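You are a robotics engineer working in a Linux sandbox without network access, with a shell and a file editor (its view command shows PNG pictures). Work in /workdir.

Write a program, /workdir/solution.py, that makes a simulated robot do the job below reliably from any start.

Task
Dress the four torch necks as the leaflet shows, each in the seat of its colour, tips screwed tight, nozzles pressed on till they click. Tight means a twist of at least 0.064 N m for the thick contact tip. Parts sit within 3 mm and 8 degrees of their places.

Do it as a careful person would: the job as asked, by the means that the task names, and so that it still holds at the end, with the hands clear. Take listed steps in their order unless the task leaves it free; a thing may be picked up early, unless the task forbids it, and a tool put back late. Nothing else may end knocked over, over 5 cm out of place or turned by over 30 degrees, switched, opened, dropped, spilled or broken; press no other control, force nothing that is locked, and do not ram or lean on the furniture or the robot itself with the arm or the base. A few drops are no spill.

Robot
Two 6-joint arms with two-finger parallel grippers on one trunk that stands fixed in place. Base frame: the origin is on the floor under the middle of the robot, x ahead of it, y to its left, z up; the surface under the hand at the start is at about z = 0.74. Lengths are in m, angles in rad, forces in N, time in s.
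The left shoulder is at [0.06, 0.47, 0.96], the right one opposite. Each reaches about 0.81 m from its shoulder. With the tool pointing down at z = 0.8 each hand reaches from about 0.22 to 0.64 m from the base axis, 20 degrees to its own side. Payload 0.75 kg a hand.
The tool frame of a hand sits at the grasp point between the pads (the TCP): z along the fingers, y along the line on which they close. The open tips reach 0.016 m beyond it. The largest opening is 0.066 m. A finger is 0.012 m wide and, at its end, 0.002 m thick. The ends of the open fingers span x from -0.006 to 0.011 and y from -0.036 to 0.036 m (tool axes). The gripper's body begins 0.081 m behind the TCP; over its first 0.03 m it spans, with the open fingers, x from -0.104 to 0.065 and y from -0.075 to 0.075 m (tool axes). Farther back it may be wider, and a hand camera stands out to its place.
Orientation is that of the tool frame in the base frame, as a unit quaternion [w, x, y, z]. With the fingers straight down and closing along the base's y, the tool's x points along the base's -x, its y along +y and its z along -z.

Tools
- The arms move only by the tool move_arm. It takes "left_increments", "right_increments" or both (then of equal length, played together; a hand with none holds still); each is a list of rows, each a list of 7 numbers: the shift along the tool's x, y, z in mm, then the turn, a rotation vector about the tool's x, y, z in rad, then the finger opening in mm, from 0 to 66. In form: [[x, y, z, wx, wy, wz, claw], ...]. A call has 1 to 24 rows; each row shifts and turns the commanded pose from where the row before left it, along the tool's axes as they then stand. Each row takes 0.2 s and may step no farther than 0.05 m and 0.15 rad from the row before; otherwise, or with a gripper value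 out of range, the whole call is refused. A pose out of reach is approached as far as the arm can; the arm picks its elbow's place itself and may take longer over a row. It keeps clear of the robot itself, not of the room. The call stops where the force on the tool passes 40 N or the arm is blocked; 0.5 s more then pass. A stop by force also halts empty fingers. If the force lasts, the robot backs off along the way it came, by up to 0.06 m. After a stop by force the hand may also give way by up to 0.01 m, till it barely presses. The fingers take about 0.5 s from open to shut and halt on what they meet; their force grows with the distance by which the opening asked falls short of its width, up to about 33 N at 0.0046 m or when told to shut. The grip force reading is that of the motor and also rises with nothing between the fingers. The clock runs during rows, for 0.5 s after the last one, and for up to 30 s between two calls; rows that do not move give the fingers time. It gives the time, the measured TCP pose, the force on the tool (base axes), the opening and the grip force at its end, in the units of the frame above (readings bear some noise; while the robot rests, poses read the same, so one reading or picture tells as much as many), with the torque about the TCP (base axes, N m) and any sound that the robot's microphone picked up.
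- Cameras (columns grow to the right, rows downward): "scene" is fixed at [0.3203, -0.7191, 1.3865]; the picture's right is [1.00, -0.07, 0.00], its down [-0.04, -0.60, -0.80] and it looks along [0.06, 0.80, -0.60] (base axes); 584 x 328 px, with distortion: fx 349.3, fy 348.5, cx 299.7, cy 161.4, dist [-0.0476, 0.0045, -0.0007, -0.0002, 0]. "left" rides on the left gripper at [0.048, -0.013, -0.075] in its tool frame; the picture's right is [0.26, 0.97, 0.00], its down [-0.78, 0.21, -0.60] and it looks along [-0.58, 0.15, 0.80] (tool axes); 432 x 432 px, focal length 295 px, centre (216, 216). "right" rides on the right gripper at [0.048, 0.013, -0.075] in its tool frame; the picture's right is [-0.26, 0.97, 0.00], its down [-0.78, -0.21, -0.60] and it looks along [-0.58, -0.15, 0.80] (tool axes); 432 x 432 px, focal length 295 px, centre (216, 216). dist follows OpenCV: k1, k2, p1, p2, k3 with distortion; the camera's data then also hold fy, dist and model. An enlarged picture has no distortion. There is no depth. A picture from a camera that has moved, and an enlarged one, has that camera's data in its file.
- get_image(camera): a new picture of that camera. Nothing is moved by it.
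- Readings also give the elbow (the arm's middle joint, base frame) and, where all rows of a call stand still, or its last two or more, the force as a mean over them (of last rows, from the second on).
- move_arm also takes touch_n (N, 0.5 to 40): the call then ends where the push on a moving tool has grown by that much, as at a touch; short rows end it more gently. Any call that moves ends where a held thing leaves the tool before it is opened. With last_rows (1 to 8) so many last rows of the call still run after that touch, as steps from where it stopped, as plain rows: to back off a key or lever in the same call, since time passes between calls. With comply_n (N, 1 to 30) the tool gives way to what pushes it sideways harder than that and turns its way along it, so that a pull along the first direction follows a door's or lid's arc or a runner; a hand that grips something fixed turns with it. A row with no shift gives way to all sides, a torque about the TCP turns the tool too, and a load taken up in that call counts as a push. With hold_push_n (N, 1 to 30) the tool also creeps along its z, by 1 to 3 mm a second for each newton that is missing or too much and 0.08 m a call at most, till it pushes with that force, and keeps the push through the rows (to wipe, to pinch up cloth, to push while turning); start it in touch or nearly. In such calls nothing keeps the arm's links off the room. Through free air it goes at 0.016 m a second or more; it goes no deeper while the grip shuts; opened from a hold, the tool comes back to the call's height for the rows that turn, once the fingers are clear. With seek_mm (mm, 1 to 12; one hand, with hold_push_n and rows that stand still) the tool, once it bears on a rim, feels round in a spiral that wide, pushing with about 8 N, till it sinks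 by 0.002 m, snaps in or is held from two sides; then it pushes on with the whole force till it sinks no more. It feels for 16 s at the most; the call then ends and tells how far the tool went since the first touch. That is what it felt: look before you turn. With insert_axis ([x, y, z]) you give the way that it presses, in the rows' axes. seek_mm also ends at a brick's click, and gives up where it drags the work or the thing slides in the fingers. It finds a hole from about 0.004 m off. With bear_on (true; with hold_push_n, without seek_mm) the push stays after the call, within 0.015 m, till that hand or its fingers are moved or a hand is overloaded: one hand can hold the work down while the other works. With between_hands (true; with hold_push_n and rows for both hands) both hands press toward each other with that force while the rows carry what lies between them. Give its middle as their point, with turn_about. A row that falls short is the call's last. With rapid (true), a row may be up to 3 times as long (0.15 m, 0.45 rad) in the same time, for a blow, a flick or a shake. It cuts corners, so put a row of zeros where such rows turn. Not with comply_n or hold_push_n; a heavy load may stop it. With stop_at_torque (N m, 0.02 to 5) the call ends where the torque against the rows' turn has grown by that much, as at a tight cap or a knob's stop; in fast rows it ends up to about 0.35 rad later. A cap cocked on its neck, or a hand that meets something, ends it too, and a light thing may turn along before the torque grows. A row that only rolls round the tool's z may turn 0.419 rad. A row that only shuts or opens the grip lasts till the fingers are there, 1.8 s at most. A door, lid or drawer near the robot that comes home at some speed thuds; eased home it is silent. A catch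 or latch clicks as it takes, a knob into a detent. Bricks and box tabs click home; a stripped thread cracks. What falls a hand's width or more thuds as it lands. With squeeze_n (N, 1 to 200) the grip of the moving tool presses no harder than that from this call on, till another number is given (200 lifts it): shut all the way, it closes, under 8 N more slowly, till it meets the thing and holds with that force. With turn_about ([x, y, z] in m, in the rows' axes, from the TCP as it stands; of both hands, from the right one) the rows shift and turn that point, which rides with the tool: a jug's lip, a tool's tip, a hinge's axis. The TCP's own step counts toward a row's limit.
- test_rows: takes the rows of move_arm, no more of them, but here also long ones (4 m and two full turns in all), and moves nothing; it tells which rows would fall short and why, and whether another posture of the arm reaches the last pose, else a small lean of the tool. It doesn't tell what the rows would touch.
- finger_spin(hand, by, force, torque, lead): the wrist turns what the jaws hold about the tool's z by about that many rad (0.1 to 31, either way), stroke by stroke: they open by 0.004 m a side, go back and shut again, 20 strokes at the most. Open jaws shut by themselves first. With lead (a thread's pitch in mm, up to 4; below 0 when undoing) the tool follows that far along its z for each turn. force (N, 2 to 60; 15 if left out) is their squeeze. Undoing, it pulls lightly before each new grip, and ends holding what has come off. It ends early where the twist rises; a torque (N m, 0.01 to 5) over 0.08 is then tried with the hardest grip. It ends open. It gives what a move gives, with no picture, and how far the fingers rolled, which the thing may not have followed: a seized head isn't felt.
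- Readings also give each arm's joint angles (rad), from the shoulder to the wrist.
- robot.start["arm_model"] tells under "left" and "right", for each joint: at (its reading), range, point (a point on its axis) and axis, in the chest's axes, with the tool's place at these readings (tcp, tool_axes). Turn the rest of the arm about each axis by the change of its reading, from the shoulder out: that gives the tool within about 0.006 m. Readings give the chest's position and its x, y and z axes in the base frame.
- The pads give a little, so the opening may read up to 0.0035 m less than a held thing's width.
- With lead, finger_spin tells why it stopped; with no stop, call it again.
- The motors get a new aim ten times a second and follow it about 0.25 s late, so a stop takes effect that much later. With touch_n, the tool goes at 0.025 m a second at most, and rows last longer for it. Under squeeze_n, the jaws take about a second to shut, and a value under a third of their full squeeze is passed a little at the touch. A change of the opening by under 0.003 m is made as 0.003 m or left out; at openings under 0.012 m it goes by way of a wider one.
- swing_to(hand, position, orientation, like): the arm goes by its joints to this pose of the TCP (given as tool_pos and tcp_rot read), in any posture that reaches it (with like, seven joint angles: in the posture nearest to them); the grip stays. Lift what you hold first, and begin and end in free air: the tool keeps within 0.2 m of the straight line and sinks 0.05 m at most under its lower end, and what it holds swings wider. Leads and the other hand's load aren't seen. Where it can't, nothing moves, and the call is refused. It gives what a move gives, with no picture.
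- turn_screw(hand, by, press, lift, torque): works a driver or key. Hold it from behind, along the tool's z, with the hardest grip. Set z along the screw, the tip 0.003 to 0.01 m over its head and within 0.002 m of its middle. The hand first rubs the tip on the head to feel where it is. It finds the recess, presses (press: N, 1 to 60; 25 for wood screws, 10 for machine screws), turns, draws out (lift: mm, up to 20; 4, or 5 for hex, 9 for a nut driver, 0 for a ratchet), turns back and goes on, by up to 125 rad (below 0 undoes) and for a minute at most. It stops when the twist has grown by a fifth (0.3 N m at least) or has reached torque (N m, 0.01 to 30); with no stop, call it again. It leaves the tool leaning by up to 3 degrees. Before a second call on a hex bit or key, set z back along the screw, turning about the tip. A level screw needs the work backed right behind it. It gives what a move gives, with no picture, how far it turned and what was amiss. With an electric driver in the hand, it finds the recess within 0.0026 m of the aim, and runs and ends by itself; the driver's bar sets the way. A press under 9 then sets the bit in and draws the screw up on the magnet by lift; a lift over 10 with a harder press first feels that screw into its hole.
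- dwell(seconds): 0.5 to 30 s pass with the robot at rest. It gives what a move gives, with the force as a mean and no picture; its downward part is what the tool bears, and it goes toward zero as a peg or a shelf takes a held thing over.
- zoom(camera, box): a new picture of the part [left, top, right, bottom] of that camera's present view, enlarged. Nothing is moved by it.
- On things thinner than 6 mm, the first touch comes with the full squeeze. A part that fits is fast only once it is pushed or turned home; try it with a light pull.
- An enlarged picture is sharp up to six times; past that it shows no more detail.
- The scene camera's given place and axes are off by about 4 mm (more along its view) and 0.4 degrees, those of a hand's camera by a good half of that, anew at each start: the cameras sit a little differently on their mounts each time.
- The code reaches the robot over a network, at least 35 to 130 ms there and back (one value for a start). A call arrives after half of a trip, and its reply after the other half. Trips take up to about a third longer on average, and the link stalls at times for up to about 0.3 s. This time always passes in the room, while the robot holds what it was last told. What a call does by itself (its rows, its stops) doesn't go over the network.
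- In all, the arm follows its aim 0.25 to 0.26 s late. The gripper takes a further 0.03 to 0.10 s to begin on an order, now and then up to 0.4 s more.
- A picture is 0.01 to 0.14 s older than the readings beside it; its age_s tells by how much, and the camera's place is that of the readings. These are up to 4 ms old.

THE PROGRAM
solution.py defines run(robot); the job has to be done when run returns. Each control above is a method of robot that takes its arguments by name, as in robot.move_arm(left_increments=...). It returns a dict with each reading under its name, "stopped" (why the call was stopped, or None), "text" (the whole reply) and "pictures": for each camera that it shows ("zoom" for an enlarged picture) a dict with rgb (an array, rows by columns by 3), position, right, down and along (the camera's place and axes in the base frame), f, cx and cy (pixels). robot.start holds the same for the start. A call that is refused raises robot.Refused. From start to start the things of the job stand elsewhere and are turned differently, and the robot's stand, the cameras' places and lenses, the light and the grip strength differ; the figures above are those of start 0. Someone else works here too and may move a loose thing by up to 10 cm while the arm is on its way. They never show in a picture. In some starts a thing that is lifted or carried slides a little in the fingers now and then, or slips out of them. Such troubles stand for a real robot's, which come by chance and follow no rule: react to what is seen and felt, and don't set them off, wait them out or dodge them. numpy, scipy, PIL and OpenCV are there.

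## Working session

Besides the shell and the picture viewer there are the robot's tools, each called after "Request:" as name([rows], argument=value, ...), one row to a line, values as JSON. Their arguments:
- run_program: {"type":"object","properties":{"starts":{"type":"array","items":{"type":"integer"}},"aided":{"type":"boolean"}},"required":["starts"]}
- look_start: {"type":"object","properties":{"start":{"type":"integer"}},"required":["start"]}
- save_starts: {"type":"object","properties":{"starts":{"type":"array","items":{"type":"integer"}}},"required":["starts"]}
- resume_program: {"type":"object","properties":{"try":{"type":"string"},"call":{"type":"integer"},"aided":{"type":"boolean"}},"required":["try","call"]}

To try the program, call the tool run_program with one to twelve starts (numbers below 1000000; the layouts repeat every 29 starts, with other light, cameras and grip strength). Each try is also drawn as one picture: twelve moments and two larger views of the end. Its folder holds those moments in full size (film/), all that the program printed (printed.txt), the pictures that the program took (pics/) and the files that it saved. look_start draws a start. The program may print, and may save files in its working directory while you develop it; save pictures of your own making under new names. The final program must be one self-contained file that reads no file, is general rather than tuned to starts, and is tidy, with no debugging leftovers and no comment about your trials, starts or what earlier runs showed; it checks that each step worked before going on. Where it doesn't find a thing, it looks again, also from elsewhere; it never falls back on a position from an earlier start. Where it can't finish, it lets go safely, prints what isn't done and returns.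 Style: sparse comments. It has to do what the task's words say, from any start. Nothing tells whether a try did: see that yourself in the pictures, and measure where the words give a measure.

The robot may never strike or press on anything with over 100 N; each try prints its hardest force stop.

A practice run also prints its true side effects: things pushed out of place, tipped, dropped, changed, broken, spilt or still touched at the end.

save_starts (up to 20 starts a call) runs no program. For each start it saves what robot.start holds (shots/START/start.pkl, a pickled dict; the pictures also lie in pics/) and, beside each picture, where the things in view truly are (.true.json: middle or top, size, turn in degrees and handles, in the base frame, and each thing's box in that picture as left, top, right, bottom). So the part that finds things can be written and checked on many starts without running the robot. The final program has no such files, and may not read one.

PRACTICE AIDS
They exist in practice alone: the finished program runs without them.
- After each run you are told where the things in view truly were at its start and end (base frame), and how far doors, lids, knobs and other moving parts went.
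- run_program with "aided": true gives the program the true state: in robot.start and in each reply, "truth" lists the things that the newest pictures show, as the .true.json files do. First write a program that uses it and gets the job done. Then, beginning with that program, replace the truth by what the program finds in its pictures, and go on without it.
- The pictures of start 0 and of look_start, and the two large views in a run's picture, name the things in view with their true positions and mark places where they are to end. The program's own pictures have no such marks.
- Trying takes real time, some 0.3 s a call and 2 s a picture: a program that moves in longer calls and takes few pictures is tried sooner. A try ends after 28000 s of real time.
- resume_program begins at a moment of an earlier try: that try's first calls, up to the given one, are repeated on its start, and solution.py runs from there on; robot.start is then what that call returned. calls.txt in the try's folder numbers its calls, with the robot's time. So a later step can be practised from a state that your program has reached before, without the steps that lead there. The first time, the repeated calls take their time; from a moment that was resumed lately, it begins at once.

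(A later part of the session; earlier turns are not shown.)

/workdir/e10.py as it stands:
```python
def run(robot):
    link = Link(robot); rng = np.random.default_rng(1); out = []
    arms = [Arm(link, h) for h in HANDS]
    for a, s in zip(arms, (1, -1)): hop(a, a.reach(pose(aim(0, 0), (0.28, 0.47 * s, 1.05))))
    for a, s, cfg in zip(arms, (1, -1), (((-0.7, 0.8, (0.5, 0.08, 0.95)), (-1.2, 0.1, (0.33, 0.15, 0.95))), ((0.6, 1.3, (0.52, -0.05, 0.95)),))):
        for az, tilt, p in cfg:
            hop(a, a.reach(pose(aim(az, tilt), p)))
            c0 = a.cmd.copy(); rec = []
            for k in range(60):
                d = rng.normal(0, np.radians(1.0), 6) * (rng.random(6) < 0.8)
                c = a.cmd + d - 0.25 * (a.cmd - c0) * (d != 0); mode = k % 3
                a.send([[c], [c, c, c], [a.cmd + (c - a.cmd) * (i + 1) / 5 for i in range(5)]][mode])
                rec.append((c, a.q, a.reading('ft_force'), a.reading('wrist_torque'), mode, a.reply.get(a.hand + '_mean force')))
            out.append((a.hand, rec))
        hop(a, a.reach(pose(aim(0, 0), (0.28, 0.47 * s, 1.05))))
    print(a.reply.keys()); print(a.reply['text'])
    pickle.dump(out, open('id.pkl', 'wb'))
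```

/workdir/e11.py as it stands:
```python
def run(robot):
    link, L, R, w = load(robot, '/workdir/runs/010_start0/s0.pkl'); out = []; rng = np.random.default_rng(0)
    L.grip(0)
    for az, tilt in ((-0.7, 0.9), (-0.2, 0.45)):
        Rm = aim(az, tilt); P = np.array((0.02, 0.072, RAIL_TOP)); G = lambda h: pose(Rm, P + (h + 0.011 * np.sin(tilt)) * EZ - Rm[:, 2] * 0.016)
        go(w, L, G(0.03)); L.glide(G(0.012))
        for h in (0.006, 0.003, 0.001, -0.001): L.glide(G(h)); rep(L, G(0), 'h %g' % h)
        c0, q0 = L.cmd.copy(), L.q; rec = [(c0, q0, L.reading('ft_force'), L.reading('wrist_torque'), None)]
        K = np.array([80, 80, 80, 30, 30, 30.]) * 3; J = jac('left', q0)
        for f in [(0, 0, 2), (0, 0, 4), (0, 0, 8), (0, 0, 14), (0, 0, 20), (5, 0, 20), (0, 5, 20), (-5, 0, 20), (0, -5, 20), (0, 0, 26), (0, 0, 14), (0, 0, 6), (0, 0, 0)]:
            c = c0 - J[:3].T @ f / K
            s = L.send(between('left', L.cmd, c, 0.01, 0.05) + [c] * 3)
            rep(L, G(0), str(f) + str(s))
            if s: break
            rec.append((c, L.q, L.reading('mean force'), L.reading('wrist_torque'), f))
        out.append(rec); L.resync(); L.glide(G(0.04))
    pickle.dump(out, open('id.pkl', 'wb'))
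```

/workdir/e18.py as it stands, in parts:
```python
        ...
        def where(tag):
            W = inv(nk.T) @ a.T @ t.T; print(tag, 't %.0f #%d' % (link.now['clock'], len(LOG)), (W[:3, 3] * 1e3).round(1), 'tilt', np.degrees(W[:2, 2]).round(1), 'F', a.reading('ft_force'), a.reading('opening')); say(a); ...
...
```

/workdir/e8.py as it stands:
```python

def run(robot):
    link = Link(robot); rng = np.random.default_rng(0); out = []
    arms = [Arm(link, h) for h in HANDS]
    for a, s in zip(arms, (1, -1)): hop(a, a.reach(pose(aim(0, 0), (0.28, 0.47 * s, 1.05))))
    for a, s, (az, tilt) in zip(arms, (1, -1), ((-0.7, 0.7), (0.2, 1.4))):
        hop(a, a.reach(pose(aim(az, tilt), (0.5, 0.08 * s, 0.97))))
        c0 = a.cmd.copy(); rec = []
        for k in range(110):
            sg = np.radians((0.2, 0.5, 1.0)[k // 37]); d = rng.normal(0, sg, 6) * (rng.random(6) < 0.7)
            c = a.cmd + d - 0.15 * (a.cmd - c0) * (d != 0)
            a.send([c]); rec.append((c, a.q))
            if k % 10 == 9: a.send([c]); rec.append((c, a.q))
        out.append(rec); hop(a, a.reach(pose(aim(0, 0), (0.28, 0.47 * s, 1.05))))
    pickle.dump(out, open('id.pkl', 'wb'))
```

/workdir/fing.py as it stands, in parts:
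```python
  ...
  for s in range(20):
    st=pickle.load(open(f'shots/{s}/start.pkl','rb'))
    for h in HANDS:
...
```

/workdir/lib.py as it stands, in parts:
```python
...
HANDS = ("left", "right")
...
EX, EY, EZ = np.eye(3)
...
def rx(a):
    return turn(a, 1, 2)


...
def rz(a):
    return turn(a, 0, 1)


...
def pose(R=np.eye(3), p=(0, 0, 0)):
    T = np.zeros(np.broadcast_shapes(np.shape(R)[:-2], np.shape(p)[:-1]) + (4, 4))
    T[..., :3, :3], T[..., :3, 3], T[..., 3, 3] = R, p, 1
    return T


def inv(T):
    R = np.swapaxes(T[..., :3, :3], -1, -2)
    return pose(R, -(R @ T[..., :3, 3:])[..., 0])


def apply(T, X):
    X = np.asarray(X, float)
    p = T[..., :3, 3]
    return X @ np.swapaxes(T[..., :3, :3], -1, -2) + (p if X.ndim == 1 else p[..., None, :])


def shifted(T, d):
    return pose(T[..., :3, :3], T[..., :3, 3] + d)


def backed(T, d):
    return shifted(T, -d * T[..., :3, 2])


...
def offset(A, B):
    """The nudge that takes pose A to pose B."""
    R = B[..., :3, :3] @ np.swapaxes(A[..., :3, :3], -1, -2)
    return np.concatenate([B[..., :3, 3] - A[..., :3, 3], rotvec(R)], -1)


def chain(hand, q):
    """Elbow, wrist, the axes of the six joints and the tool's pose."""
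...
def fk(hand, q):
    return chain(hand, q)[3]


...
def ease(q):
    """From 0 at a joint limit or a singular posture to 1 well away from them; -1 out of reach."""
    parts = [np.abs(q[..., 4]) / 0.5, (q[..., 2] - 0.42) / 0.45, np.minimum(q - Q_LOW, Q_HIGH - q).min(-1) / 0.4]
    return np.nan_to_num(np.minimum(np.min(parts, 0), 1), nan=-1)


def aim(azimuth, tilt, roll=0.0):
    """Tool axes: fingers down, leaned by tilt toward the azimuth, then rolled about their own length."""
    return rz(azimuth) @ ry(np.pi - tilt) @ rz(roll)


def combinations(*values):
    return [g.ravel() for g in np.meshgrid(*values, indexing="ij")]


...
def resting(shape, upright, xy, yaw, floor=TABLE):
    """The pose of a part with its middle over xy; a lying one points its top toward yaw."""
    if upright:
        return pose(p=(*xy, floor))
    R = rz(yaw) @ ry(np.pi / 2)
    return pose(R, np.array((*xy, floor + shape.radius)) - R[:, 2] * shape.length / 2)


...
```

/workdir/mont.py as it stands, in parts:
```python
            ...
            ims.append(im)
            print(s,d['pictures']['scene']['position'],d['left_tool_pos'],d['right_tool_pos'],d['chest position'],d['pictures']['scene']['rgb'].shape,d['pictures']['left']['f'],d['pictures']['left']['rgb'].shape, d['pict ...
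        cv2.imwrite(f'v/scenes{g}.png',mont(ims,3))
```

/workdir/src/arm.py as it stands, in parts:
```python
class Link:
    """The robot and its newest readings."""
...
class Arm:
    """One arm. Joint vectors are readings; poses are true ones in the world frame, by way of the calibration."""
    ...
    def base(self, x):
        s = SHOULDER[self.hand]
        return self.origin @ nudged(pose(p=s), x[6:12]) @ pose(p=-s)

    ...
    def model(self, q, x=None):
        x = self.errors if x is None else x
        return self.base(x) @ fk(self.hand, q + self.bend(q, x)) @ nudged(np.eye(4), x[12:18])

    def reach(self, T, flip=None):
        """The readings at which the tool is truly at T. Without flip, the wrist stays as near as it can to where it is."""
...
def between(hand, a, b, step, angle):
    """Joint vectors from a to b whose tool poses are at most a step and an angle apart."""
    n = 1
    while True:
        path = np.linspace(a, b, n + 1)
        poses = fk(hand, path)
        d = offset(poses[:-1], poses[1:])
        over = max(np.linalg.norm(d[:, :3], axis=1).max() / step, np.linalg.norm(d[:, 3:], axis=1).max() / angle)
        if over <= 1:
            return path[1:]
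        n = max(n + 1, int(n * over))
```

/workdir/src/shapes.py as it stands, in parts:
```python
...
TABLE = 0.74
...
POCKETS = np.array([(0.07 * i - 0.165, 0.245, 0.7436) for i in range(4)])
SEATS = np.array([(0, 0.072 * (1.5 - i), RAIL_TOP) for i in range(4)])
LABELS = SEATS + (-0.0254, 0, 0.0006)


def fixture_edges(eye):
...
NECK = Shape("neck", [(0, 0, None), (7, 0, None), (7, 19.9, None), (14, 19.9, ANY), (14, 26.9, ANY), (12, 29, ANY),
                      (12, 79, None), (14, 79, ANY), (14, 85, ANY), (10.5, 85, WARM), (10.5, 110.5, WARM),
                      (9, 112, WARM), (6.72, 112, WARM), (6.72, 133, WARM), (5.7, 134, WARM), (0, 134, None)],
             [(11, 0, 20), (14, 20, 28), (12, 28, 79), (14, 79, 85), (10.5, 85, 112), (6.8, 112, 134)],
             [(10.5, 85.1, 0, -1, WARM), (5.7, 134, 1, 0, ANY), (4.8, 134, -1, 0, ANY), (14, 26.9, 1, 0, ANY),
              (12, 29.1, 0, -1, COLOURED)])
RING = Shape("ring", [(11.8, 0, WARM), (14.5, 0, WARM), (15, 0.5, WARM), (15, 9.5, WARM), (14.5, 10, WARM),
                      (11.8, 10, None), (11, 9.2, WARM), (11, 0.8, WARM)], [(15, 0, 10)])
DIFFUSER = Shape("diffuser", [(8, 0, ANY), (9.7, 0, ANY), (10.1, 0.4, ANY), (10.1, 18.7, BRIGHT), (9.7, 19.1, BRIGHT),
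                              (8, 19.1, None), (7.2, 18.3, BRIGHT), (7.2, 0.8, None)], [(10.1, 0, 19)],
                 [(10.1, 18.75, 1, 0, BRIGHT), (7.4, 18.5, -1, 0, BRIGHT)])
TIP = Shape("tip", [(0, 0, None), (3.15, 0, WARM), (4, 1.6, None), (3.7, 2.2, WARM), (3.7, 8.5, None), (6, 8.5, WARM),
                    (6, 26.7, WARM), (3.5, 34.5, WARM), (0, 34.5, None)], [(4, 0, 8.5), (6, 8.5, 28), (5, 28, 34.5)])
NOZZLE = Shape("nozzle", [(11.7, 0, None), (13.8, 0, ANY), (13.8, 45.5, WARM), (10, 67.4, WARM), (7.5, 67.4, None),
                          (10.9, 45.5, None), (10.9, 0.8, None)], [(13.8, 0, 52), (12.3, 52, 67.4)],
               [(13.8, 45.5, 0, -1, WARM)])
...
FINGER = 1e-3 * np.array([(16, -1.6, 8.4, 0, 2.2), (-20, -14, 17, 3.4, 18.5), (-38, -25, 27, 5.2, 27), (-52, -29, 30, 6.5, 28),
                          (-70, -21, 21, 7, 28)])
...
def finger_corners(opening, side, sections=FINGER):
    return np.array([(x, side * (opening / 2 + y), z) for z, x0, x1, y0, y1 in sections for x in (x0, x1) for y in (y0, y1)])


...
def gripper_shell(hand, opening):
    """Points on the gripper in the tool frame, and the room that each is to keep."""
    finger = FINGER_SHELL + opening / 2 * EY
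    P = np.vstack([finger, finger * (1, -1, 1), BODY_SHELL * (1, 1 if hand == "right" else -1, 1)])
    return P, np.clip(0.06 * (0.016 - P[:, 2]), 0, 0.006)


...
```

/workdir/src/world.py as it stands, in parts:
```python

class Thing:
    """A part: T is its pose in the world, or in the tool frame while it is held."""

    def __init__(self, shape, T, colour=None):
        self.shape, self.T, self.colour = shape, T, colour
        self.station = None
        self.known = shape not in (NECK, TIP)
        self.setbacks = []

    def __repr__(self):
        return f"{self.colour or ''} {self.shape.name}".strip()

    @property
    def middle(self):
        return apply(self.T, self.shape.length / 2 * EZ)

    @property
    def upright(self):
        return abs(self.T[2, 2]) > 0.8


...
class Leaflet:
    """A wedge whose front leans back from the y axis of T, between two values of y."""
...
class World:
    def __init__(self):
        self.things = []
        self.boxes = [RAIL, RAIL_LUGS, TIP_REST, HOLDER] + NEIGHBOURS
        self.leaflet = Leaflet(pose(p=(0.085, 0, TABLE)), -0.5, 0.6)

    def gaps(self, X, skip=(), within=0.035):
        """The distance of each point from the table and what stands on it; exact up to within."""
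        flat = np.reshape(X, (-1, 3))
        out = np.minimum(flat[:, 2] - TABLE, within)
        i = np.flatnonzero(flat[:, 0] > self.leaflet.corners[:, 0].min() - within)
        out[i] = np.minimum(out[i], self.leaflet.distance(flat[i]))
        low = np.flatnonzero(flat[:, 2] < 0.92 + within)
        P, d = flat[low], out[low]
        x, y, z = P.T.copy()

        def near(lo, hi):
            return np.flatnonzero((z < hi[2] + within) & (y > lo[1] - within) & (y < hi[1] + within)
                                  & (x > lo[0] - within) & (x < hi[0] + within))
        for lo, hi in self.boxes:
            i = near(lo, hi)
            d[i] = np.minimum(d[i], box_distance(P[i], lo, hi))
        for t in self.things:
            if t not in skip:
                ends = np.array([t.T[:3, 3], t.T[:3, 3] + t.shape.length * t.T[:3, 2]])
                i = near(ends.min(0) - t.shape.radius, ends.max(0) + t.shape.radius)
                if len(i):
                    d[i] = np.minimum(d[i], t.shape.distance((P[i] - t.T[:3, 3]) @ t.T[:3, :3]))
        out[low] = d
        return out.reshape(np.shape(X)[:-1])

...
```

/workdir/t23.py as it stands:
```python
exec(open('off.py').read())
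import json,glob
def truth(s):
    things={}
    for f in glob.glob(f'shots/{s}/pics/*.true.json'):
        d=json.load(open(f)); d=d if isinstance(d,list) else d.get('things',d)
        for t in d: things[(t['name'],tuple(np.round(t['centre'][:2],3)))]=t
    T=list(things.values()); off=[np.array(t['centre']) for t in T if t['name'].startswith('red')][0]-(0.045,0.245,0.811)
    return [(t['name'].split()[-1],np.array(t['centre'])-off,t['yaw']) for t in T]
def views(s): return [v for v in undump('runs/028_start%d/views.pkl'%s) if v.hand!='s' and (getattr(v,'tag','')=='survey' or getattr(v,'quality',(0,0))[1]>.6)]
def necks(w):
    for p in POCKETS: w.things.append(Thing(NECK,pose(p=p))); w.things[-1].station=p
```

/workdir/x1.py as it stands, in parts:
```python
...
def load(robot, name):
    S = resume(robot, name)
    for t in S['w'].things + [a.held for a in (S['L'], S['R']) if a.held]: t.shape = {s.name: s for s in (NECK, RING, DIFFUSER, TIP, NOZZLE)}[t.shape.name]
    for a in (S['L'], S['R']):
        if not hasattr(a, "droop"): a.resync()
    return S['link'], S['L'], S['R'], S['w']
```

View /workdir/start0/pics/000_scene.png

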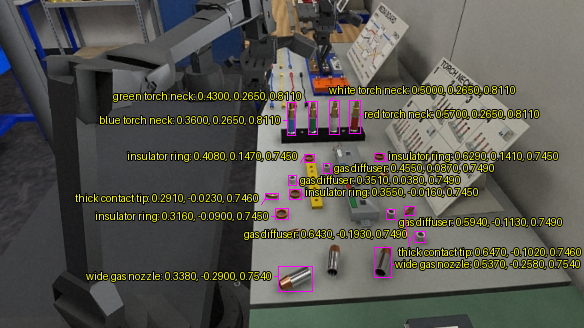

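```bash
cd /workdir && grep -n "grasp_pose\|seek\|lying_grasp" e9.py e1[0-5].py | cut -c1-260; echo; cat e15.py | cut -c1-250; ls runs | tr '\n' ' '; tail -n 30 runs/021_start0/printed.txt | cut -c1-260
```

```text
e9.py:15:    for k, (dx, dy, yaw, opt) in enumerate([(0, 0, 0, {}), (0.0015, 0.001, 0, {}), (0, 0, 0.1, {}), (0.003, -0.002, 0, dict(seek_mm=5)), (0, 0, 0, dict(seek_mm=3))]):
e13.py:17:        G = lying_grasp(80, 0.019, 0.0045)

def run(robot):
    link, L, R, w = load(robot, '/workdir/runs/021_start0/s4.pkl'); R.other = L; az = undump('/workdir/runs/021_start0/s4.pkl')['az']
    nk = [t for t in w.things if t.colour == 'blue'][0]
    t = L.held; print(t.T, az); print(L.T)
    try:
        at = lambda h, az: nk.T @ pose(rz(az), h * EZ) @ inv(t.T)
        def where(tag):
            W = inv(nk.T) @ L.T @ t.T; print(tag, 't %.0f #%d' % (link.now['clock'], len(LOG)), (W[:3, 3] * 1e3).round(1), 'tilt', np.degrees(W[:2, 2]).round(1), 'F', L.reading('ft_force'), L.reading('wrist_torque'), L.reading('opening'), L.reading('
        where('start')
        for h in (0.135, 0.134, 0.133, 0.132, 0.131, 0.130):
            L.glide(at(h, az), force=0 * EZ, point=t.T[:3, 3]); say(L); where('down %g' % h); side_view(w, R, apply(nk.T, 0.14 * EZ))
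            if L.reply['stopped']: break
    finally:
        dump('views.pkl', VIEWS)
002_start1 003_start0 004_start0 005_start0 006_start0 006_start3 007_start0 007_start2 007_start9 008_start0 008_start2 009_start0 010_start0 011_start0 011_start2 012_start0 013_start0 013_start5 014_start0 015_start0 016_start0 017_start0 018_start0 019_start0 020_start0 021_start0 022_start0 023_start0 024_start0 025_start0 026_start1 027_start1 028_start12 028_start14 028_start17 028_start2 028_start4 028_start5 028_start7 028_start9 [[ 1.      0.     -0.0089  0.0012]
 [ 0.      1.      0.0016  0.0356]
 [ 0.0089 -0.0016  1.      0.7515]
 [ 0.      0.      0.      1.    ]]
arc [-111.   29.] 50
[-60.  47.  70. -93. -67.  60.]
over t 343 #248 [  0.5  -0.1 143.7] tilt [-0.1 -0.1] F [-3.7, 6.1, 1.9] [0.03, 0.06, 0.03] 0.0106
held 0.8604651162790697 43 [ 0.0441  0.0656  0.0758 -0.4676  1.9658  2.0033]
   fine [ 0.1  1.  -0.6] [ 0.4  0.4 -0.5]
hover t 345 #252 [  0.4   0.4 136.5] tilt [-0.   0.1] F [-2.6, 5.3, 1.7] [0.04, 0.04, 0.04] 0.0106
scene zoom 584 327 [3876. 3876.]
kept s4.pkl 259
   >>  stopped in row 2 (left hand): the held thing left the tool; the commanded pose is now the measured one | stopped in row 2 (left hand): the held thing left the tool; the commanded pose is now the measured one
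down 0 t 352 #260 [ -4.6  -5.1 132.1] tilt [-0.2 -0.1] F [-1.0, 1.9, 0.8] [-0.03, -0.1, 0.05] 0.0
   >>  None | 
down 3 t 353 #263 [ -2.1  -1.6 128.9] tilt [0.7 0.4] F [-0.3, -0.1, 1.0] [0.05, -0.07, 0.01] 0.0
scene zoom 584 327 [3876. 3876.]
kept s5.pkl 269
```

```bash
cd /workdir && for r in 022 023 024; do echo == $r; grep -v "^   fine\|^     T" runs/${r}_start0/printed.txt | cut -c1-200 | head -24; done
```

```text
== 022
[[-0.2264 -0.011  -0.974   0.0208]
 [-0.      0.9999 -0.0113  0.0004]
 [ 0.974  -0.0026 -0.2264  0.0189]
 [ 0.      0.      0.      1.    ]] 0.2
[[-0.2163 -0.1966  0.9563 -0.0133]
 [-0.0583  0.9804  0.1883  0.0327]
 [-0.9746 -0.0151 -0.2236  0.9131]
 [ 0.      0.      0.      1.    ]]
start t 351 #259 [  0.2  -0.5 136.8] tilt [-0.2  0.2] F [-1.8, 4.2, 1.6] [0.04, 0.02, 0.04] 0.0106 32.9 [-0.33  0.23 -0.54 -0.47  0.09  0.09]
   >>  None | 
down 0.135 t 352 #260 [  0.6  -1.3 136.5] tilt [-0.   0.3] F [-3.3, 6.6, 1.2] [-0.04, -0.02, -0.07] 0.0106 32.7 [-0.33  0.25 -0.11 -0.3   0.14 -0.22]
   >>  None | 
down 0.134 t 353 #263 [  0.3  -0.6 135.3] tilt [-0.1 -0. ] F [0.0, -0.6, 2.0] [-0.02, 0.05, 0.08] 0.0106 32.5 [-0.34  0.43  0.15 -0.39 -0.   -0.05]
   >>  None | 
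down 0.133 t 354 #266 [  0.2  -0.6 135.1] tilt [-0.  0.] F [-2.3, 5.7, 1.0] [-0.05, -0.01, -0.09] 0.0106 32.6 [-0.32  0.42 -0.34 -0.33 -0.13 -0.24]
   >>  None | 
down 0.132 t 355 #269 [  0.3   0.  134.2] tilt [-0.   0.2] F [-0.6, 2.6, 1.4] [-0.03, 0.04, -0.07] 0.0106 33.0 [-0.36  0.51  0.31 -0.03 -0.13 -0.4 ]
   >>  None | 
down 0.131 t 356 #272 [  1.    1.9 132. ] tilt [ 0. -0.] F [-0.9, 2.8, 3.2] [0.07, 0.03, 0.02] 0.0103 33.5 [-0.47  0.31  0.45  0.1   0.15 -0.43]
   >>  None | 
down 0.13 t 357 #275 [  1.    0.2 131.9] tilt [-0.3 -0. ] F [0.8, -2.1, 2.6] [0.15, 0.06, 0.07] 0.0099 33.2 [-0.45  0.32  0.32 -0.48  0.26 -0.29]
== 023
arc [-111.   29.] 50
gripped t 369 #287 [ -0.4  -0.3 131.9] az 23 F [3.8, -7.6, -0.4] [0.04, -0.01, -0.08] 0.011 None []
turned t 373 #288 [ -0.8  -1.1 130.5] az -105 F [-8.9, 2.6, 1.7] [-0.08, 0.0, 0.11] 0.011 None []
gripped t 384 #296 [ -1.4   0.  126.6] az 23 F [3.9, -6.1, 0.5] [-0.02, -0.03, 0.06] 0.011 None []
turned t 388 #297 [ -1.2  -0.8 125.7] az -106 F [-9.5, 3.7, 0.6] [0.02, -0.02, 0.07] 0.011 None []
gripped t 398 #305 [  0.2  -1.3 132.9] az 23 F [-0.9, 1.1, 2.2] [-0.05, 0.07, 0.04] 0.011 None []
turned t 402 #306 [ -1.2  -2.9 131.8] az -106 F [-9.5, 3.7, 2.5] [0.0, -0.01, 0.03] 0.011 None []
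gripped t 412 #314 [  1.   -0.1 132.3] az 24 F [0.7, -1.1, 0.5] [0.01, -0.03, -0.1] 0.0106 None []
turned t 417 #315 [ -0.9  -1.4 131.1] az -106 F [-8.7, 3.9, 3.4] [0.01, 0.06, 0.12] 0.0106 None []
gripped t 427 #323 [  0.7  -2.2 134.5] az 23 F [4.7, -6.5, -0.8] [0.13, 0.01, 0.08] 0.011 None []
turned t 431 #324 [ -0.8  -2.8 132.9] az -106 F [-8.3, 4.0, 3.2] [-0.09, -0.02, 0.09] 0.011 None []
gripped t 440 #331 [ -1.   -0.3 124.7] az 23 F [1.7, -3.0, 1.6] [-0.05, 0.04, 0.05] 0.0106 None []
turned t 444 #332 [ -1.2   0.  123.8] az -106 F [-9.7, 3.1, 1.7] [-0.04, -0.09, 0.1] 0.011 None []
gripped t 452 #338 [ -0.    0.3 128. ] az 24 F [-4.2, 6.5, 3.0] [-0.1, -0.01, 0.04] 0.0106 None []
turned t 457 #339 [ -1.8  -2.  126.6] az -106 F [-9.1, 4.5, 3.1] [0.02, 0.03, 0.08] 0.0106 None []
gripped t 465 #345 [ -0.2  -0.3 124.8] az 24 F [-4.2, 9.2, 1.4] [-0.03, -0.07, -0.09] 0.011 None []
turned t 469 #346 [ -1.3  -2.  123.9] az -106 F [-10.5, 3.5, 2.5] [-0.06, 0.01, 0.08] 0.011 None []
gripped t 477 #352 [ -1.   -0.1 125.3] az 23 F [-3.4, 5.8, 1.1] [-0.05, 0.05, -0.07] 0.011 None []
turned t 482 #353 [ -1.3  -1.8 124. ] az -106 F [-9.6, 3.5, 3.0] [-0.07, -0.05, 0.07] 0.011 None []
kept s7.pkl 358
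== 024
arc [-111.   29.] 50
turned 6 t 494 #360 [ -2.   -2.8 124.2] az -106 F [-8.5, 3.3, 2.0] [-0.09, -0.08, 0.13] 0.0087 None []
['left_wrist_torque: [-0.09, -0.08, 0.13]', 'right_wrist_torque: [-0.01, 0.03, 0.01]'] 7.5
turned 6 t 507 #367 [ -0.9  -1.9 123.5] az -106 F [-7.7, 2.6, 1.5] [-0.07, -0.05, 0.09] 0.0114 None []
['left_wrist_torque: [-0.07, -0.05, 0.09]', 'right_wrist_torque: [-0.02, 0.02, 0.03]'] 5.9
turned 6 t 519 #374 [ -2.7  -3.7 123.9] az -106 F [-9.2, 2.2, 2.4] [-0.01, -0.05, 0.12] 0.0091 None []
['left_wrist_torque: [-0.01, -0.05, 0.12]', 'right_wrist_torque: [0.02, -0.01, 0.0]'] 4.6
turned 6 t 532 #381 [ -2.   -3.4 123.9] az -106 F [-8.1, 2.6, 2.2] [-0.09, -0.03, 0.14] 0.0084 None []
['left_wrist_torque: [-0.09, -0.03, 0.14]', 'right_wrist_torque: [0.03, 0.01, 0.01]'] 5.0
turned 6 t 544 #388 [ -3.4  -4.9 124.3] az -106 F [-7.9, 1.7, 2.3] [-0.05, -0.09, 0.12] 0.0076 None []
['left_wrist_torque: [-0.05, -0.09, 0.12]', 'right_wrist_torque: [0.02, 0.02, 0.0]'] 11.5
turned 12 t 557 #395 [ -3.8  -5.3 124.4] az -106 F [-9.8, 2.6, 1.9] [-0.11, -0.05, 0.13] 0.0072 None []
['left_wrist_torque: [-0.11, -0.05, 0.13]', 'right_wrist_torque: [0.02, 0.0, -0.02]'] 23.5
turned 20 t 569 #402 [ -3.7  -5.5 125.5] az -106 F [-9.3, 1.7, 2.7] [-0.09, -0.07, 0.16] 0.0072 None []
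['left_wrist_torque: [-0.09, -0.07, 0.16]', 'right_wrist_torque: [-0.01, 0.0, -0.02]'] 24.2
turned 200 t 581 #409 [ -2.9  -5.  124.7] az -106 F [-8.4, 2.5, 3.6] [0.0, -0.08, 0.2] 0.0076 None []
['left_wrist_torque: [0.0, -0.08, 0.2]', 'right_wrist_torque: [0.0, -0.02, -0.01]'] 32.9
turned 200 t 592 #416 [ -3.4  -4.4 124.2] az -106 F [-8.7, 1.6, 2.5] [-0.09, 0.01, 0.23] 0.0076 None []
['left_wrist_torque: [-0.09, 0.01, 0.23]', 'right_wrist_torque: [0.03, -0.01, -0.02]'] 32.7
kept s8.pkl 421
```

```bash
cd /workdir && grep -n "aim(" e7.py e8.py e9.py e10.py e11.py | cut -c1-240; cat > /tmp/p.py <<'E'
exec(open('/workdir/t23.py').read())
for s in range(20):
    try:
        tr=truth(s); S=pickle.load(open(f'shots/{s}/start.pkl','rb'))
        things={}
        for f in glob.glob(f'shots/{s}/pics/*.true.json'):
            d=json.load(open(f)); d=d if isinstance(d,list) else d.get('things',d)
            for t in d: things[t['name']]=t
        off=np.array([t for n,t in things.items() if n.startswith('red')][0]['centre'])-(0.045,0.245,0.811)
        print(s,len(tr),off.round(3),np.round(S['left_tool_pos'],2),np.round(S['right_tool_pos'],2))
    except Exception as e: print(s,repr(e))
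E
python /tmp/p.py
```

```text
e7.py:7:    Rm = aim(-np.pi / 2, np.radians(50)); c = apply(nk.T, 0.048 * EZ)
e7.py:19:    go(w, L, pose(aim(-np.pi / 2, np.radians(50)), (-0.17, 0.1, 0.9))); F = apply(L.T @ nk.T, 0.01 * EZ)
e8.py:5:    for a, s in zip(arms, (1, -1)): hop(a, a.reach(pose(aim(0, 0), (0.28, 0.47 * s, 1.05))))
e8.py:7:        hop(a, a.reach(pose(aim(az, tilt), (0.5, 0.08 * s, 0.97))))
e8.py:14:        out.append(rec); hop(a, a.reach(pose(aim(0, 0), (0.28, 0.47 * s, 1.05))))
e10.py:4:    for a, s in zip(arms, (1, -1)): hop(a, a.reach(pose(aim(0, 0), (0.28, 0.47 * s, 1.05))))
e10.py:7:            hop(a, a.reach(pose(aim(az, tilt), p)))
e10.py:15:        hop(a, a.reach(pose(aim(0, 0), (0.28, 0.47 * s, 1.05))))
e11.py:5:        Rm = aim(az, tilt); P = np.array((0.02, 0.072, RAIL_TOP)); G = lambda h: pose(Rm, P + (h + 0.011 * np.sin(tilt)) * EZ - Rm[:, 2] * 0.016)
0 16 [0.525 0.02  0.   ] [0.46 0.32 1.  ] [ 0.28 -0.08  1.06]
1 16 [ 0.525 -0.03   0.   ] [0.41 0.32 1.05] [ 0.28 -0.04  1.05]
2 16 [0.475 0.02  0.   ] [0.36 0.27 1.08] [ 0.35 -0.04  0.96]
3 16 [0.525 0.02  0.   ] [0.39 0.26 1.06] [ 0.34 -0.07  1.02]
4 16 [ 0.475 -0.13   0.   ] [ 0.35 -0.01  0.96] [ 0.37 -0.4   1.05]
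5 16 [0.475 0.12  0.   ] [0.35 0.4  0.99] [ 0.29 -0.    1.04]
6 16 [0.525 0.12  0.   ] [0.45 0.36 1.04] [ 0.35 -0.03  0.99]
7 16 [0.525 0.02  0.   ] [0.37 0.2  0.98] [ 0.27 -0.1   1.06]
8 16 [0.525 0.07  0.   ] [0.43 0.38 1.05] [ 0.29 -0.01  1.05]
9 16 [ 0.525 -0.18   0.   ] [0.28 0.06 1.04] [ 0.35 -0.24  1.09]
10 16 [0.475 0.12  0.   ] [0.39 0.36 1.04] [ 0.35 -0.01  0.96]
11 16 [ 0.525 -0.18   0.   ] [0.27 0.1  1.08] [ 0.3  -0.18  1.07]
12 16 [0.525 0.02  0.   ] [0.33 0.12 1.05] [ 0.32 -0.16  1.03]
13 16 [0.525 0.02  0.   ] [0.41 0.3  1.  ] [ 0.35 -0.07  0.98]
14 16 [0.475 0.07  0.   ] [0.34 0.24 1.08] [ 0.35 -0.01  0.99]
15 16 [0.525 0.02  0.   ] [0.37 0.19 1.02] [ 0.33 -0.13  1.  ]
16 16 [0.475 0.07  0.   ] [0.26 0.13 1.07] [ 0.34 -0.1   1.01]
17 16 [ 0.475 -0.13   0.   ] [0.35 0.07 1.01] [ 0.39 -0.3   1.04]
18 16 [ 0.525 -0.18   0.   ] [0.34 0.1  0.98] [ 0.42 -0.27  0.99]
19 16 [ 0.475 -0.13   0.   ] [0.35 0.04 0.98] [ 0.45 -0.39  1.01]
```

```bash
cd /workdir && cp -r src src_old2 && python - <<'E'
import re
s=open('src/world.py').read()
s=s.replace('''class Thing:
    """A part: T is its pose in the world, or in the tool frame while it is held."""

    def __init__(self, shape, T, colour=None):
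        self.shape, self.T, self.colour = shape, T, colour
        self.station = None
        self.known = shape not in (NECK, TIP)
        self.setbacks = []
''','''class Setback(Exception):
    """A move or a check has failed; the job goes on from what can then be seen."""


class Station:
    """A seat or a pocket; T is the pose of a neck that stands in it."""

    def __init__(self, place, is_seat):
        self.T, self.is_seat, self.colour = pose(p=place), is_seat, None

    def __repr__(self):
        return f"the {self.colour} seat" if self.is_seat else "the holder"


class Thing:
    """A part: T is its pose in the world, or in the tool frame while it is held."""

    def __init__(self, shape, T, station=None):
        self.shape, self.T, self.station = shape, T, station
        self.colour, self.home = None, False
        self.turn_known = shape not in (NECK, TIP)
''')
s=s.replace('''        self.leaflet = Leaflet(pose(p=(0.085, 0, TABLE)), -0.5, 0.6)

    def gaps(self, X, skip=(), within=0.035):
        """The distance of each point from the table and what stands on it; exact up to within."""
        flat = np.reshape(X, (-1, 3))
        out = np.minimum(flat[:, 2] - TABLE, within)
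''','''        self.leaflet = Leaflet(pose(p=(0.085, 0, TABLE)), -0.5, 0.6)
        self.seats = [Station(p - FOOT * EZ, True) for p in SEATS]
        self.pockets = [Station(p, False) for p in POCKETS]
        self.give = 0

    def stack(self, station):
        return [t for t in self.things if t.station is station]

    def loose(self, shape=None):
        return [t for t in self.things if t.station is None and shape in (None, t.shape)]

    def gaps(self, X, skip=(), floor=TABLE, within=0.035):
        """The distance of each point from the floor and all things; exact up to within. Loose things yield by give."""
        flat = np.reshape(X, (-1, 3))
        out = np.minimum(flat[:, 2] - floor, within)
''')
s=s.replace('''t.shape.distance((P[i] - t.T[:3, 3]) @ t.T[:3, :3]))''','''t.shape.distance((P[i] - t.T[:3, 3]) @ t.T[:3, :3]) + self.give * (t.station is None))''')
open('src/world.py','w').write(s)
s=open('src/shapes.py').read()
s=s.replace('''LABELS = SEATS + (-0.0254, 0, 0.0006)
''','''LABELS = SEATS + (-0.0254, 0, 0.0006)
FOOT = 0.0197
''')
open('src/shapes.py','w').write(s)
s=open('src/arm.py').read()
s=s.replace('''        over = max(np.linalg.norm(d[:, :3], axis=1).max() / step, np.linalg.norm(d[:, 3:], axis=1).max() / angle)
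''','''        over = max(np.linalg.norm(d[:, :3], axis=1).max() / step, np.linalg.norm(d[:, 3:], axis=1).max() / angle,
                   np.abs(path[1] - path[0]).max() / (1.5 * angle))
''')
open('src/arm.py','w').write(s)
E
cat > src/plan.py <<'E'


def room(world, arm, q, opening=None, held=None, skip=(), floor=TABLE):
    """How much more room than needed the arm, and what it holds, has at each joint vector."""
    T = arm.model(q)
    P, keep = gripper_shell(arm.hand, arm.claw / 1e3 if opening is None else opening)
    if held is not None:
        P, keep = np.vstack([P, apply(held.T, held.shape.shell)]), np.concatenate([keep, np.zeros(len(held.shape.shell))])
    elbow, wrist = (apply(arm.base(arm.errors), p) for p in chain(arm.hand, q)[:2])
    forearm = np.linspace(elbow, wrist, 7, axis=-2)
    return np.minimum((world.gaps(apply(T, P), skip, floor) - keep).min(-1), world.gaps(forearm, skip, within=0.08).min(-1) - 0.05)


def clear_of_trunk(hand, q):
    wrist, T = chain(hand, q)[1::2]
    P = np.concatenate([wrist[..., None, :], apply(T, [(-0.1, 0, -0.11), (0.06, 0, -0.08), (0, 0, 0)])], -2)
    return (P[..., 0] > 0.17).all(-1)


def route(world, arm, goal, margin=0.012):
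    """Joint vectors that lead the arm clear of everything to goal, or None. On the way it keeps above all loose parts."""
    ends, up = np.array([arm.q, goal]), np.array([0, -1.0, 0, 0, 0, 0])
    lifts, checked = (0, 0.1, 0.2, 0.35, 0.5), {}

    def room_at(q):
        return room(world, arm, q, held=arm.held, floor=TABLE + 0.025)
    tight = room_at(ends) - 0.001

    def clear(a, b):
        key = a.tobytes() + b.tobytes()
        if key not in checked:
            path = between(arm.hand, a, b, 0.012, 0.09)
            away = [np.abs(offset(fk(arm.hand, q), fk(arm.hand, path)) * (1, 1, 1, 0.1, 0.1, 0.1)).sum(1) for q in ends]
            need = np.minimum(margin, np.min(tight[:, None] + 0.15 * np.array(away), 0))
            checked[key] = all((room_at(path[k::4]) >= need[k::4]).all() for k in range(min(4, len(path))))
        return checked[key]

    for a, b in sorted(zip(*combinations(lifts, lifts)), key=sum):
        p, q = ends[0] + a * up, goal + b * up
        # The wrist passes its straight posture with all other joints at rest.
        crossing = [np.where(np.arange(6) == 4, 0.3 * np.sign(end[4]), (p + q) / 2) for end in (p, q) if p[4] * q[4] < 0]
        stops = [ends[0]] + [p] * int(a > 0) + crossing + [q] * int(b > 0) + [goal]
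        if all(clear(*leg) for leg in zip(stops, stops[1:])):
            return stops[1:]
    return None


def viewpoints(arm, target, distances, slants):
    """Joint vectors from which the camera has the target ahead of the fingertips, and the slant of each view."""
    distance, slant, side, spin, flip = combinations(distances, slants, np.arange(0, 6.28, 0.4), np.arange(0, 6.28, 0.4), (1, -1))
    R = aim(side, slant, spin)
    q = arm.reach(pose(R @ rx(-0.25), target - distance[:, None] * R[..., 2]) @ inv(arm.mount), flip)
    ok = ease(q) > 0.4
    ok[ok] = clear_of_trunk(arm.hand, q[ok])
    return q[ok], slant[ok]


def grasp(tilt, height, pad, skew=0, roll=0):
    """The tool's pose in a part's frame: leaned by tilt from straight down, with the point pad (x, z) on the part's axis."""
    R = aim(0, np.radians(tilt), np.radians(skew + roll))
    return pose(R, height * EZ - R @ (pad[0], 0, pad[1]))


def upright_grasp(tilt, lowest):
    """A grasp of a short standing part, with the fingertips at a given height."""
    t = np.radians(tilt)
    return grasp(tilt, lowest + 0.004 * np.cos(t) + 0.006 * np.sin(t), (0.005, 0.012))


def lying_grasp(tilt, height, below, skew=0, roll=0):
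    """A grasp of a lying part, with the fingertips a given way below its axis."""
    lean = np.radians(abs(90 - tilt))
    edge = 0.005 if (tilt < 90) == (roll == 0) else 0.008
    return grasp(tilt, height, (0.003, 0.016 - (below - edge * np.sin(lean)) / np.cos(lean)), skew, roll)


def stances(world, arm, T, opening, skip, lifts, back):
    """Scores tool poses (-inf: unfit) from which the hand is also to rise by lifts and draw back; gives the wrist's flips too."""
    shape, T = T.shape[:-2], T.reshape(-1, 4, 4)
    way = [T, backed(T, back)] + [shifted(T, h * EZ) for h in lifts]
    fingertips = apply(T, [p for side in (-1, 1) for p in finger_corners(opening, side, FINGER[:2])])
    scores = np.full((2, len(T)), -np.inf)
    for score, flip in zip(scores, (1, -1)):
        qs = np.array([arm.reach(P, flip) for P in way])
        easy, space = ease(qs).min(0), np.full(len(T), 0.006)
        ok = (easy > 0.3) & clear_of_trunk(arm.hand, qs).all(0) & (np.ptp(qs, axis=0).max(-1) < 1) \
            & (fingertips[..., 2].min(-1) > TABLE + 0.0005)
        for q in qs:
            if ok.any():
                space[ok] = np.minimum(space[ok], room(world, arm, q[ok], opening, None, skip, TABLE - 0.005))
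                ok &= space > 0
        score[ok] = (easy + space / 0.006 - np.abs(qs[0]) @ (0, 0, 0, 0.08, 0, 0.04))[ok]
    return scores.max(0).reshape(shape), (1 - 2 * scores.argmax(0)).reshape(shape)
E
./mk && cat > t25.py <<'E'
exec(open('/workdir/t23.py').read())
def offs(s):
    things={}
    for f in glob.glob(f'shots/{s}/pics/*.true.json'):
        d=json.load(open(f)); d=d if isinstance(d,list) else d.get('things',d)
        for t in d: things[t['name']]=t
    return np.array([t for n,t in things.items() if n.startswith('red')][0]['centre'])-(0.045,0.245,0.811)
def fake(s):
    class Rb: start=pickle.load(open(f'shots/{s}/start.pkl','rb'))
    link=Link(Rb); arms=[Arm(link,h) for h in HANDS]
    for a in arms: a.origin=pose(p=-offs(s))
    w=World(); w.leaflet=Leaflet(pose(p=(0.13,0,TABLE)),-0.1,0.1)
    for n,c,yaw in truth(s):
        sh={'ring':RING,'diffuser':DIFFUSER,'tip':TIP,'nozzle':NOZZLE}.get(n)
        if sh: w.things.append(Thing(sh,resting(sh,sh in (RING,DIFFUSER),c[:2],np.radians(yaw))))
    return w,arms
if __name__=='__main__':
  AZ=np.arange(72)*np.pi/36
  NG=np.array([grasp(t,h,(0.004,0.008)) for t,h in ((25,0.065),(38,0.055),(50,0.045),(62,0.042))])
  seen=set()
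  for s in range(20):
    o=tuple(offs(s).round(3))
    if o in seen: continue
    seen.add(o); w,arms=fake(s); st=w.pockets+w.seats; t=time.time()
    print(s,o[:2])
    for occ in (0,1):
      w.things=w.loose()+[Thing(NECK,x.T,x) for x in st]*occ
      for a in arms:
        print('  ',occ,a.hand[0],*[ '%-12s'%','.join(map(str,np.isfinite(stances(w,a,x.T@pose(rz(AZ))@NG[:,None],0.036,w.stack(x),(0.03,),0.04)[0]).sum(1))) for x in st])
    print('%.1f'%(time.time()-t))
E
python t25.py
```

```text
0 (np.float64(0.525), np.float64(0.02))
   0 l 65,62,63,45  65,61,56,46  67,46,45,37  44,38,36,29  37,35,30,30  26,27,22,24  5,17,15,17   0,0,5,4     
   0 r 0,0,0,0      0,0,0,0      0,0,0,0      0,0,0,0      0,0,0,0      0,8,11,10    17,22,19,21  31,31,26,27 
   1 l 43,39,45,33  14,10,18,15  14,6,9,10    15,9,9,7     29,22,11,10  8,5,9,9      0,2,4,5      0,0,0,0     
   1 r 0,0,0,0      0,0,0,0      0,0,0,0      0,0,0,0      0,0,0,0      0,0,1,2      4,5,7,7      27,26,24,27 
0.7
1 (np.float64(0.525), np.float64(-0.03))
   0 l 65,62,64,37  65,59,51,43  57,42,41,36  39,36,32,29  29,29,25,25  15,21,18,19  0,3,11,8     0,0,0,0     
   0 r 0,0,0,0      0,0,0,0      0,0,0,0      0,0,0,0      0,0,7,6      11,19,16,19  28,28,24,25  39,36,31,31 
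   1 l 43,38,45,26  14,10,14,13  14,6,9,10    10,8,8,7     26,21,11,9   3,4,6,6      0,0,0,1      0,0,0,0     
   1 r 0,0,0,0      0,0,0,0      0,0,0,0      0,0,0,0      0,0,0,0      0,3,5,6      8,5,9,10     30,28,26,28 
0.7
2 (np.float64(0.475), np.float64(0.02))
   0 l 61,54,45,42  64,62,64,50  66,62,52,41  59,43,42,32  47,38,37,35  35,33,28,29  21,24,20,22  0,10,12,13  
   0 r 0,0,0,0      0,0,0,0      0,0,0,0      0,0,0,0      0,0,3,4      8,18,15,18   28,28,23,25  40,38,32,32 
   1 l 40,32,28,27  14,10,18,15  14,6,9,10    30,16,12,10  35,23,12,10  8,5,9,11     5,5,6,7      0,0,1,2     
   1 r 0,0,0,0      0,0,0,0      0,0,0,0      0,0,0,0      0,0,0,0      0,1,3,4      8,5,8,8      32,30,28,30 
0.8
4 (np.float64(0.475), np.float64(-0.13))
   0 l 65,52,36,25  66,50,46,34  50,40,38,34  36,34,30,27  19,23,20,21  0,9,11,11    0,0,0,0      0,0,0,0     
   0 r 22,21,13,15  10,18,16,18  0,6,9,9      0,0,0,0      29,30,24,26  41,38,34,32  54,42,41,37  66,51,47,41 
   1 l 43,28,21,15  14,7,9,10    9,5,9,10     11,9,10,8    19,19,9,5    0,0,0,1      0,0,0,0      0,0,0,0     
   1 r 19,16,10,14  3,5,8,5      0,0,0,0      0,0,0,0      10,8,9,9     8,5,9,11     10,5,9,11    43,32,34,32 
0.8
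5 (np.float64(0.475), np.float64(0.12))
   0 l 60,53,45,38  62,63,62,56  65,62,61,41  66,51,46,32  67,48,45,41  52,40,40,36  40,37,32,31  27,28,22,24 
   0 r 0,0,0,0      0,0,0,0      0,0,0,0      0,0,0,0      0,0,0,0      0,0,0,0      0,12,12,14   22,25,21,23 
   1 l 39,32,28,27  14,10,18,15  14,6,9,10    37,24,12,10  44,25,12,10  9,5,9,11     8,5,9,11     8,7,8,8     
   1 r 0,0,0,0      0,0,0,0      0,0,0,0      0,0,0,0      0,0,0,0      0,0,0,0      0,0,1,2      22,25,21,23 
0.8
6 (np.float64(0.525), np.float64(0.12))
   0 l 60,63,62,50  65,61,64,53  66,58,50,37  52,40,40,29  50,40,40,36  41,38,34,31  31,31,26,27  17,21,18,21 
   0 r 0,0,0,0      0,0,0,0      0,0,0,0      0,0,0,0      0,0,0,0      0,0,0,0      0,0,7,4      8,17,16,18  
   1 l 39,41,45,35  14,10,18,15  14,6,9,10    23,13,9,7    34,21,12,10  8,5,9,11     8,5,9,11     4,4,6,7     
   1 r 0,0,0,0      0,0,0,0      0,0,0,0      0,0,0,0      0,0,0,0      0,0,0,0      0,0,0,0      8,17,16,18  
0.8
8 (np.float64(0.525), np.float64(0.07))
   0 l 62,64,62,50  65,60,62,51  66,53,47,37  48,38,38,29  44,38,36,33  34,32,27,28  22,24,20,22  0,12,14,14  
   0 r 0,0,0,0      0,0,0,0      0,0,0,0      0,0,0,0      0,0,0,0      0,0,0,0      0,14,14,16   22,24,20,22 
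   1 l 41,41,45,35  14,10,18,15  14,6,9,10    19,11,9,7    32,22,12,10  8,5,9,11     7,5,8,8      0,0,3,3     
   1 r 0,0,0,0      0,0,0,0      0,0,0,0      0,0,0,0      0,0,0,0      0,0,0,0      0,0,3,4      22,23,20,22 
0.8
9 (np.float64(0.525), np.float64(-0.18))
   0 l 59,44,42,26  44,38,36,31  32,31,25,25  17,21,18,20  0,0,9,7      0,0,0,0      0,0,0,0      0,0,0,0     
   0 r 29,28,24,19  17,21,18,19  0,11,10,13   0,0,0,0      29,29,24,25  39,37,32,31  49,40,39,35  61,45,43,38 
   1 l 40,30,33,20  7,5,9,10     7,5,9,8      2,3,5,5      0,0,2,0      0,0,0,0      0,0,0,0      0,0,0,0     
   1 r 24,22,21,18  5,5,8,5      0,0,0,0      0,0,0,0      11,9,10,10   8,5,9,11     8,5,9,11     39,27,30,29 
0.7
14 (np.float64(0.475), np.float64(0.07))
   0 l 60,53,45,40  65,62,63,53  65,61,57,41  66,48,44,32  57,44,41,37  43,38,36,33  31,31,26,27  15,21,18,20 
   0 r 0,0,0,0      0,0,0,0      0,0,0,0      0,0,0,0      0,0,0,0      0,3,11,8     16,21,18,20  32,31,26,27 
   1 l 39,32,28,27  14,10,18,15  14,6,9,10    37,21,12,10  40,25,12,10  8,5,9,11     8,5,9,10     2,3,5,5     
   1 r 0,0,0,0      0,0,0,0      0,0,0,0      0,0,0,0      0,0,0,0      0,0,0,0      2,3,5,5      29,27,25,27 
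0.8
```

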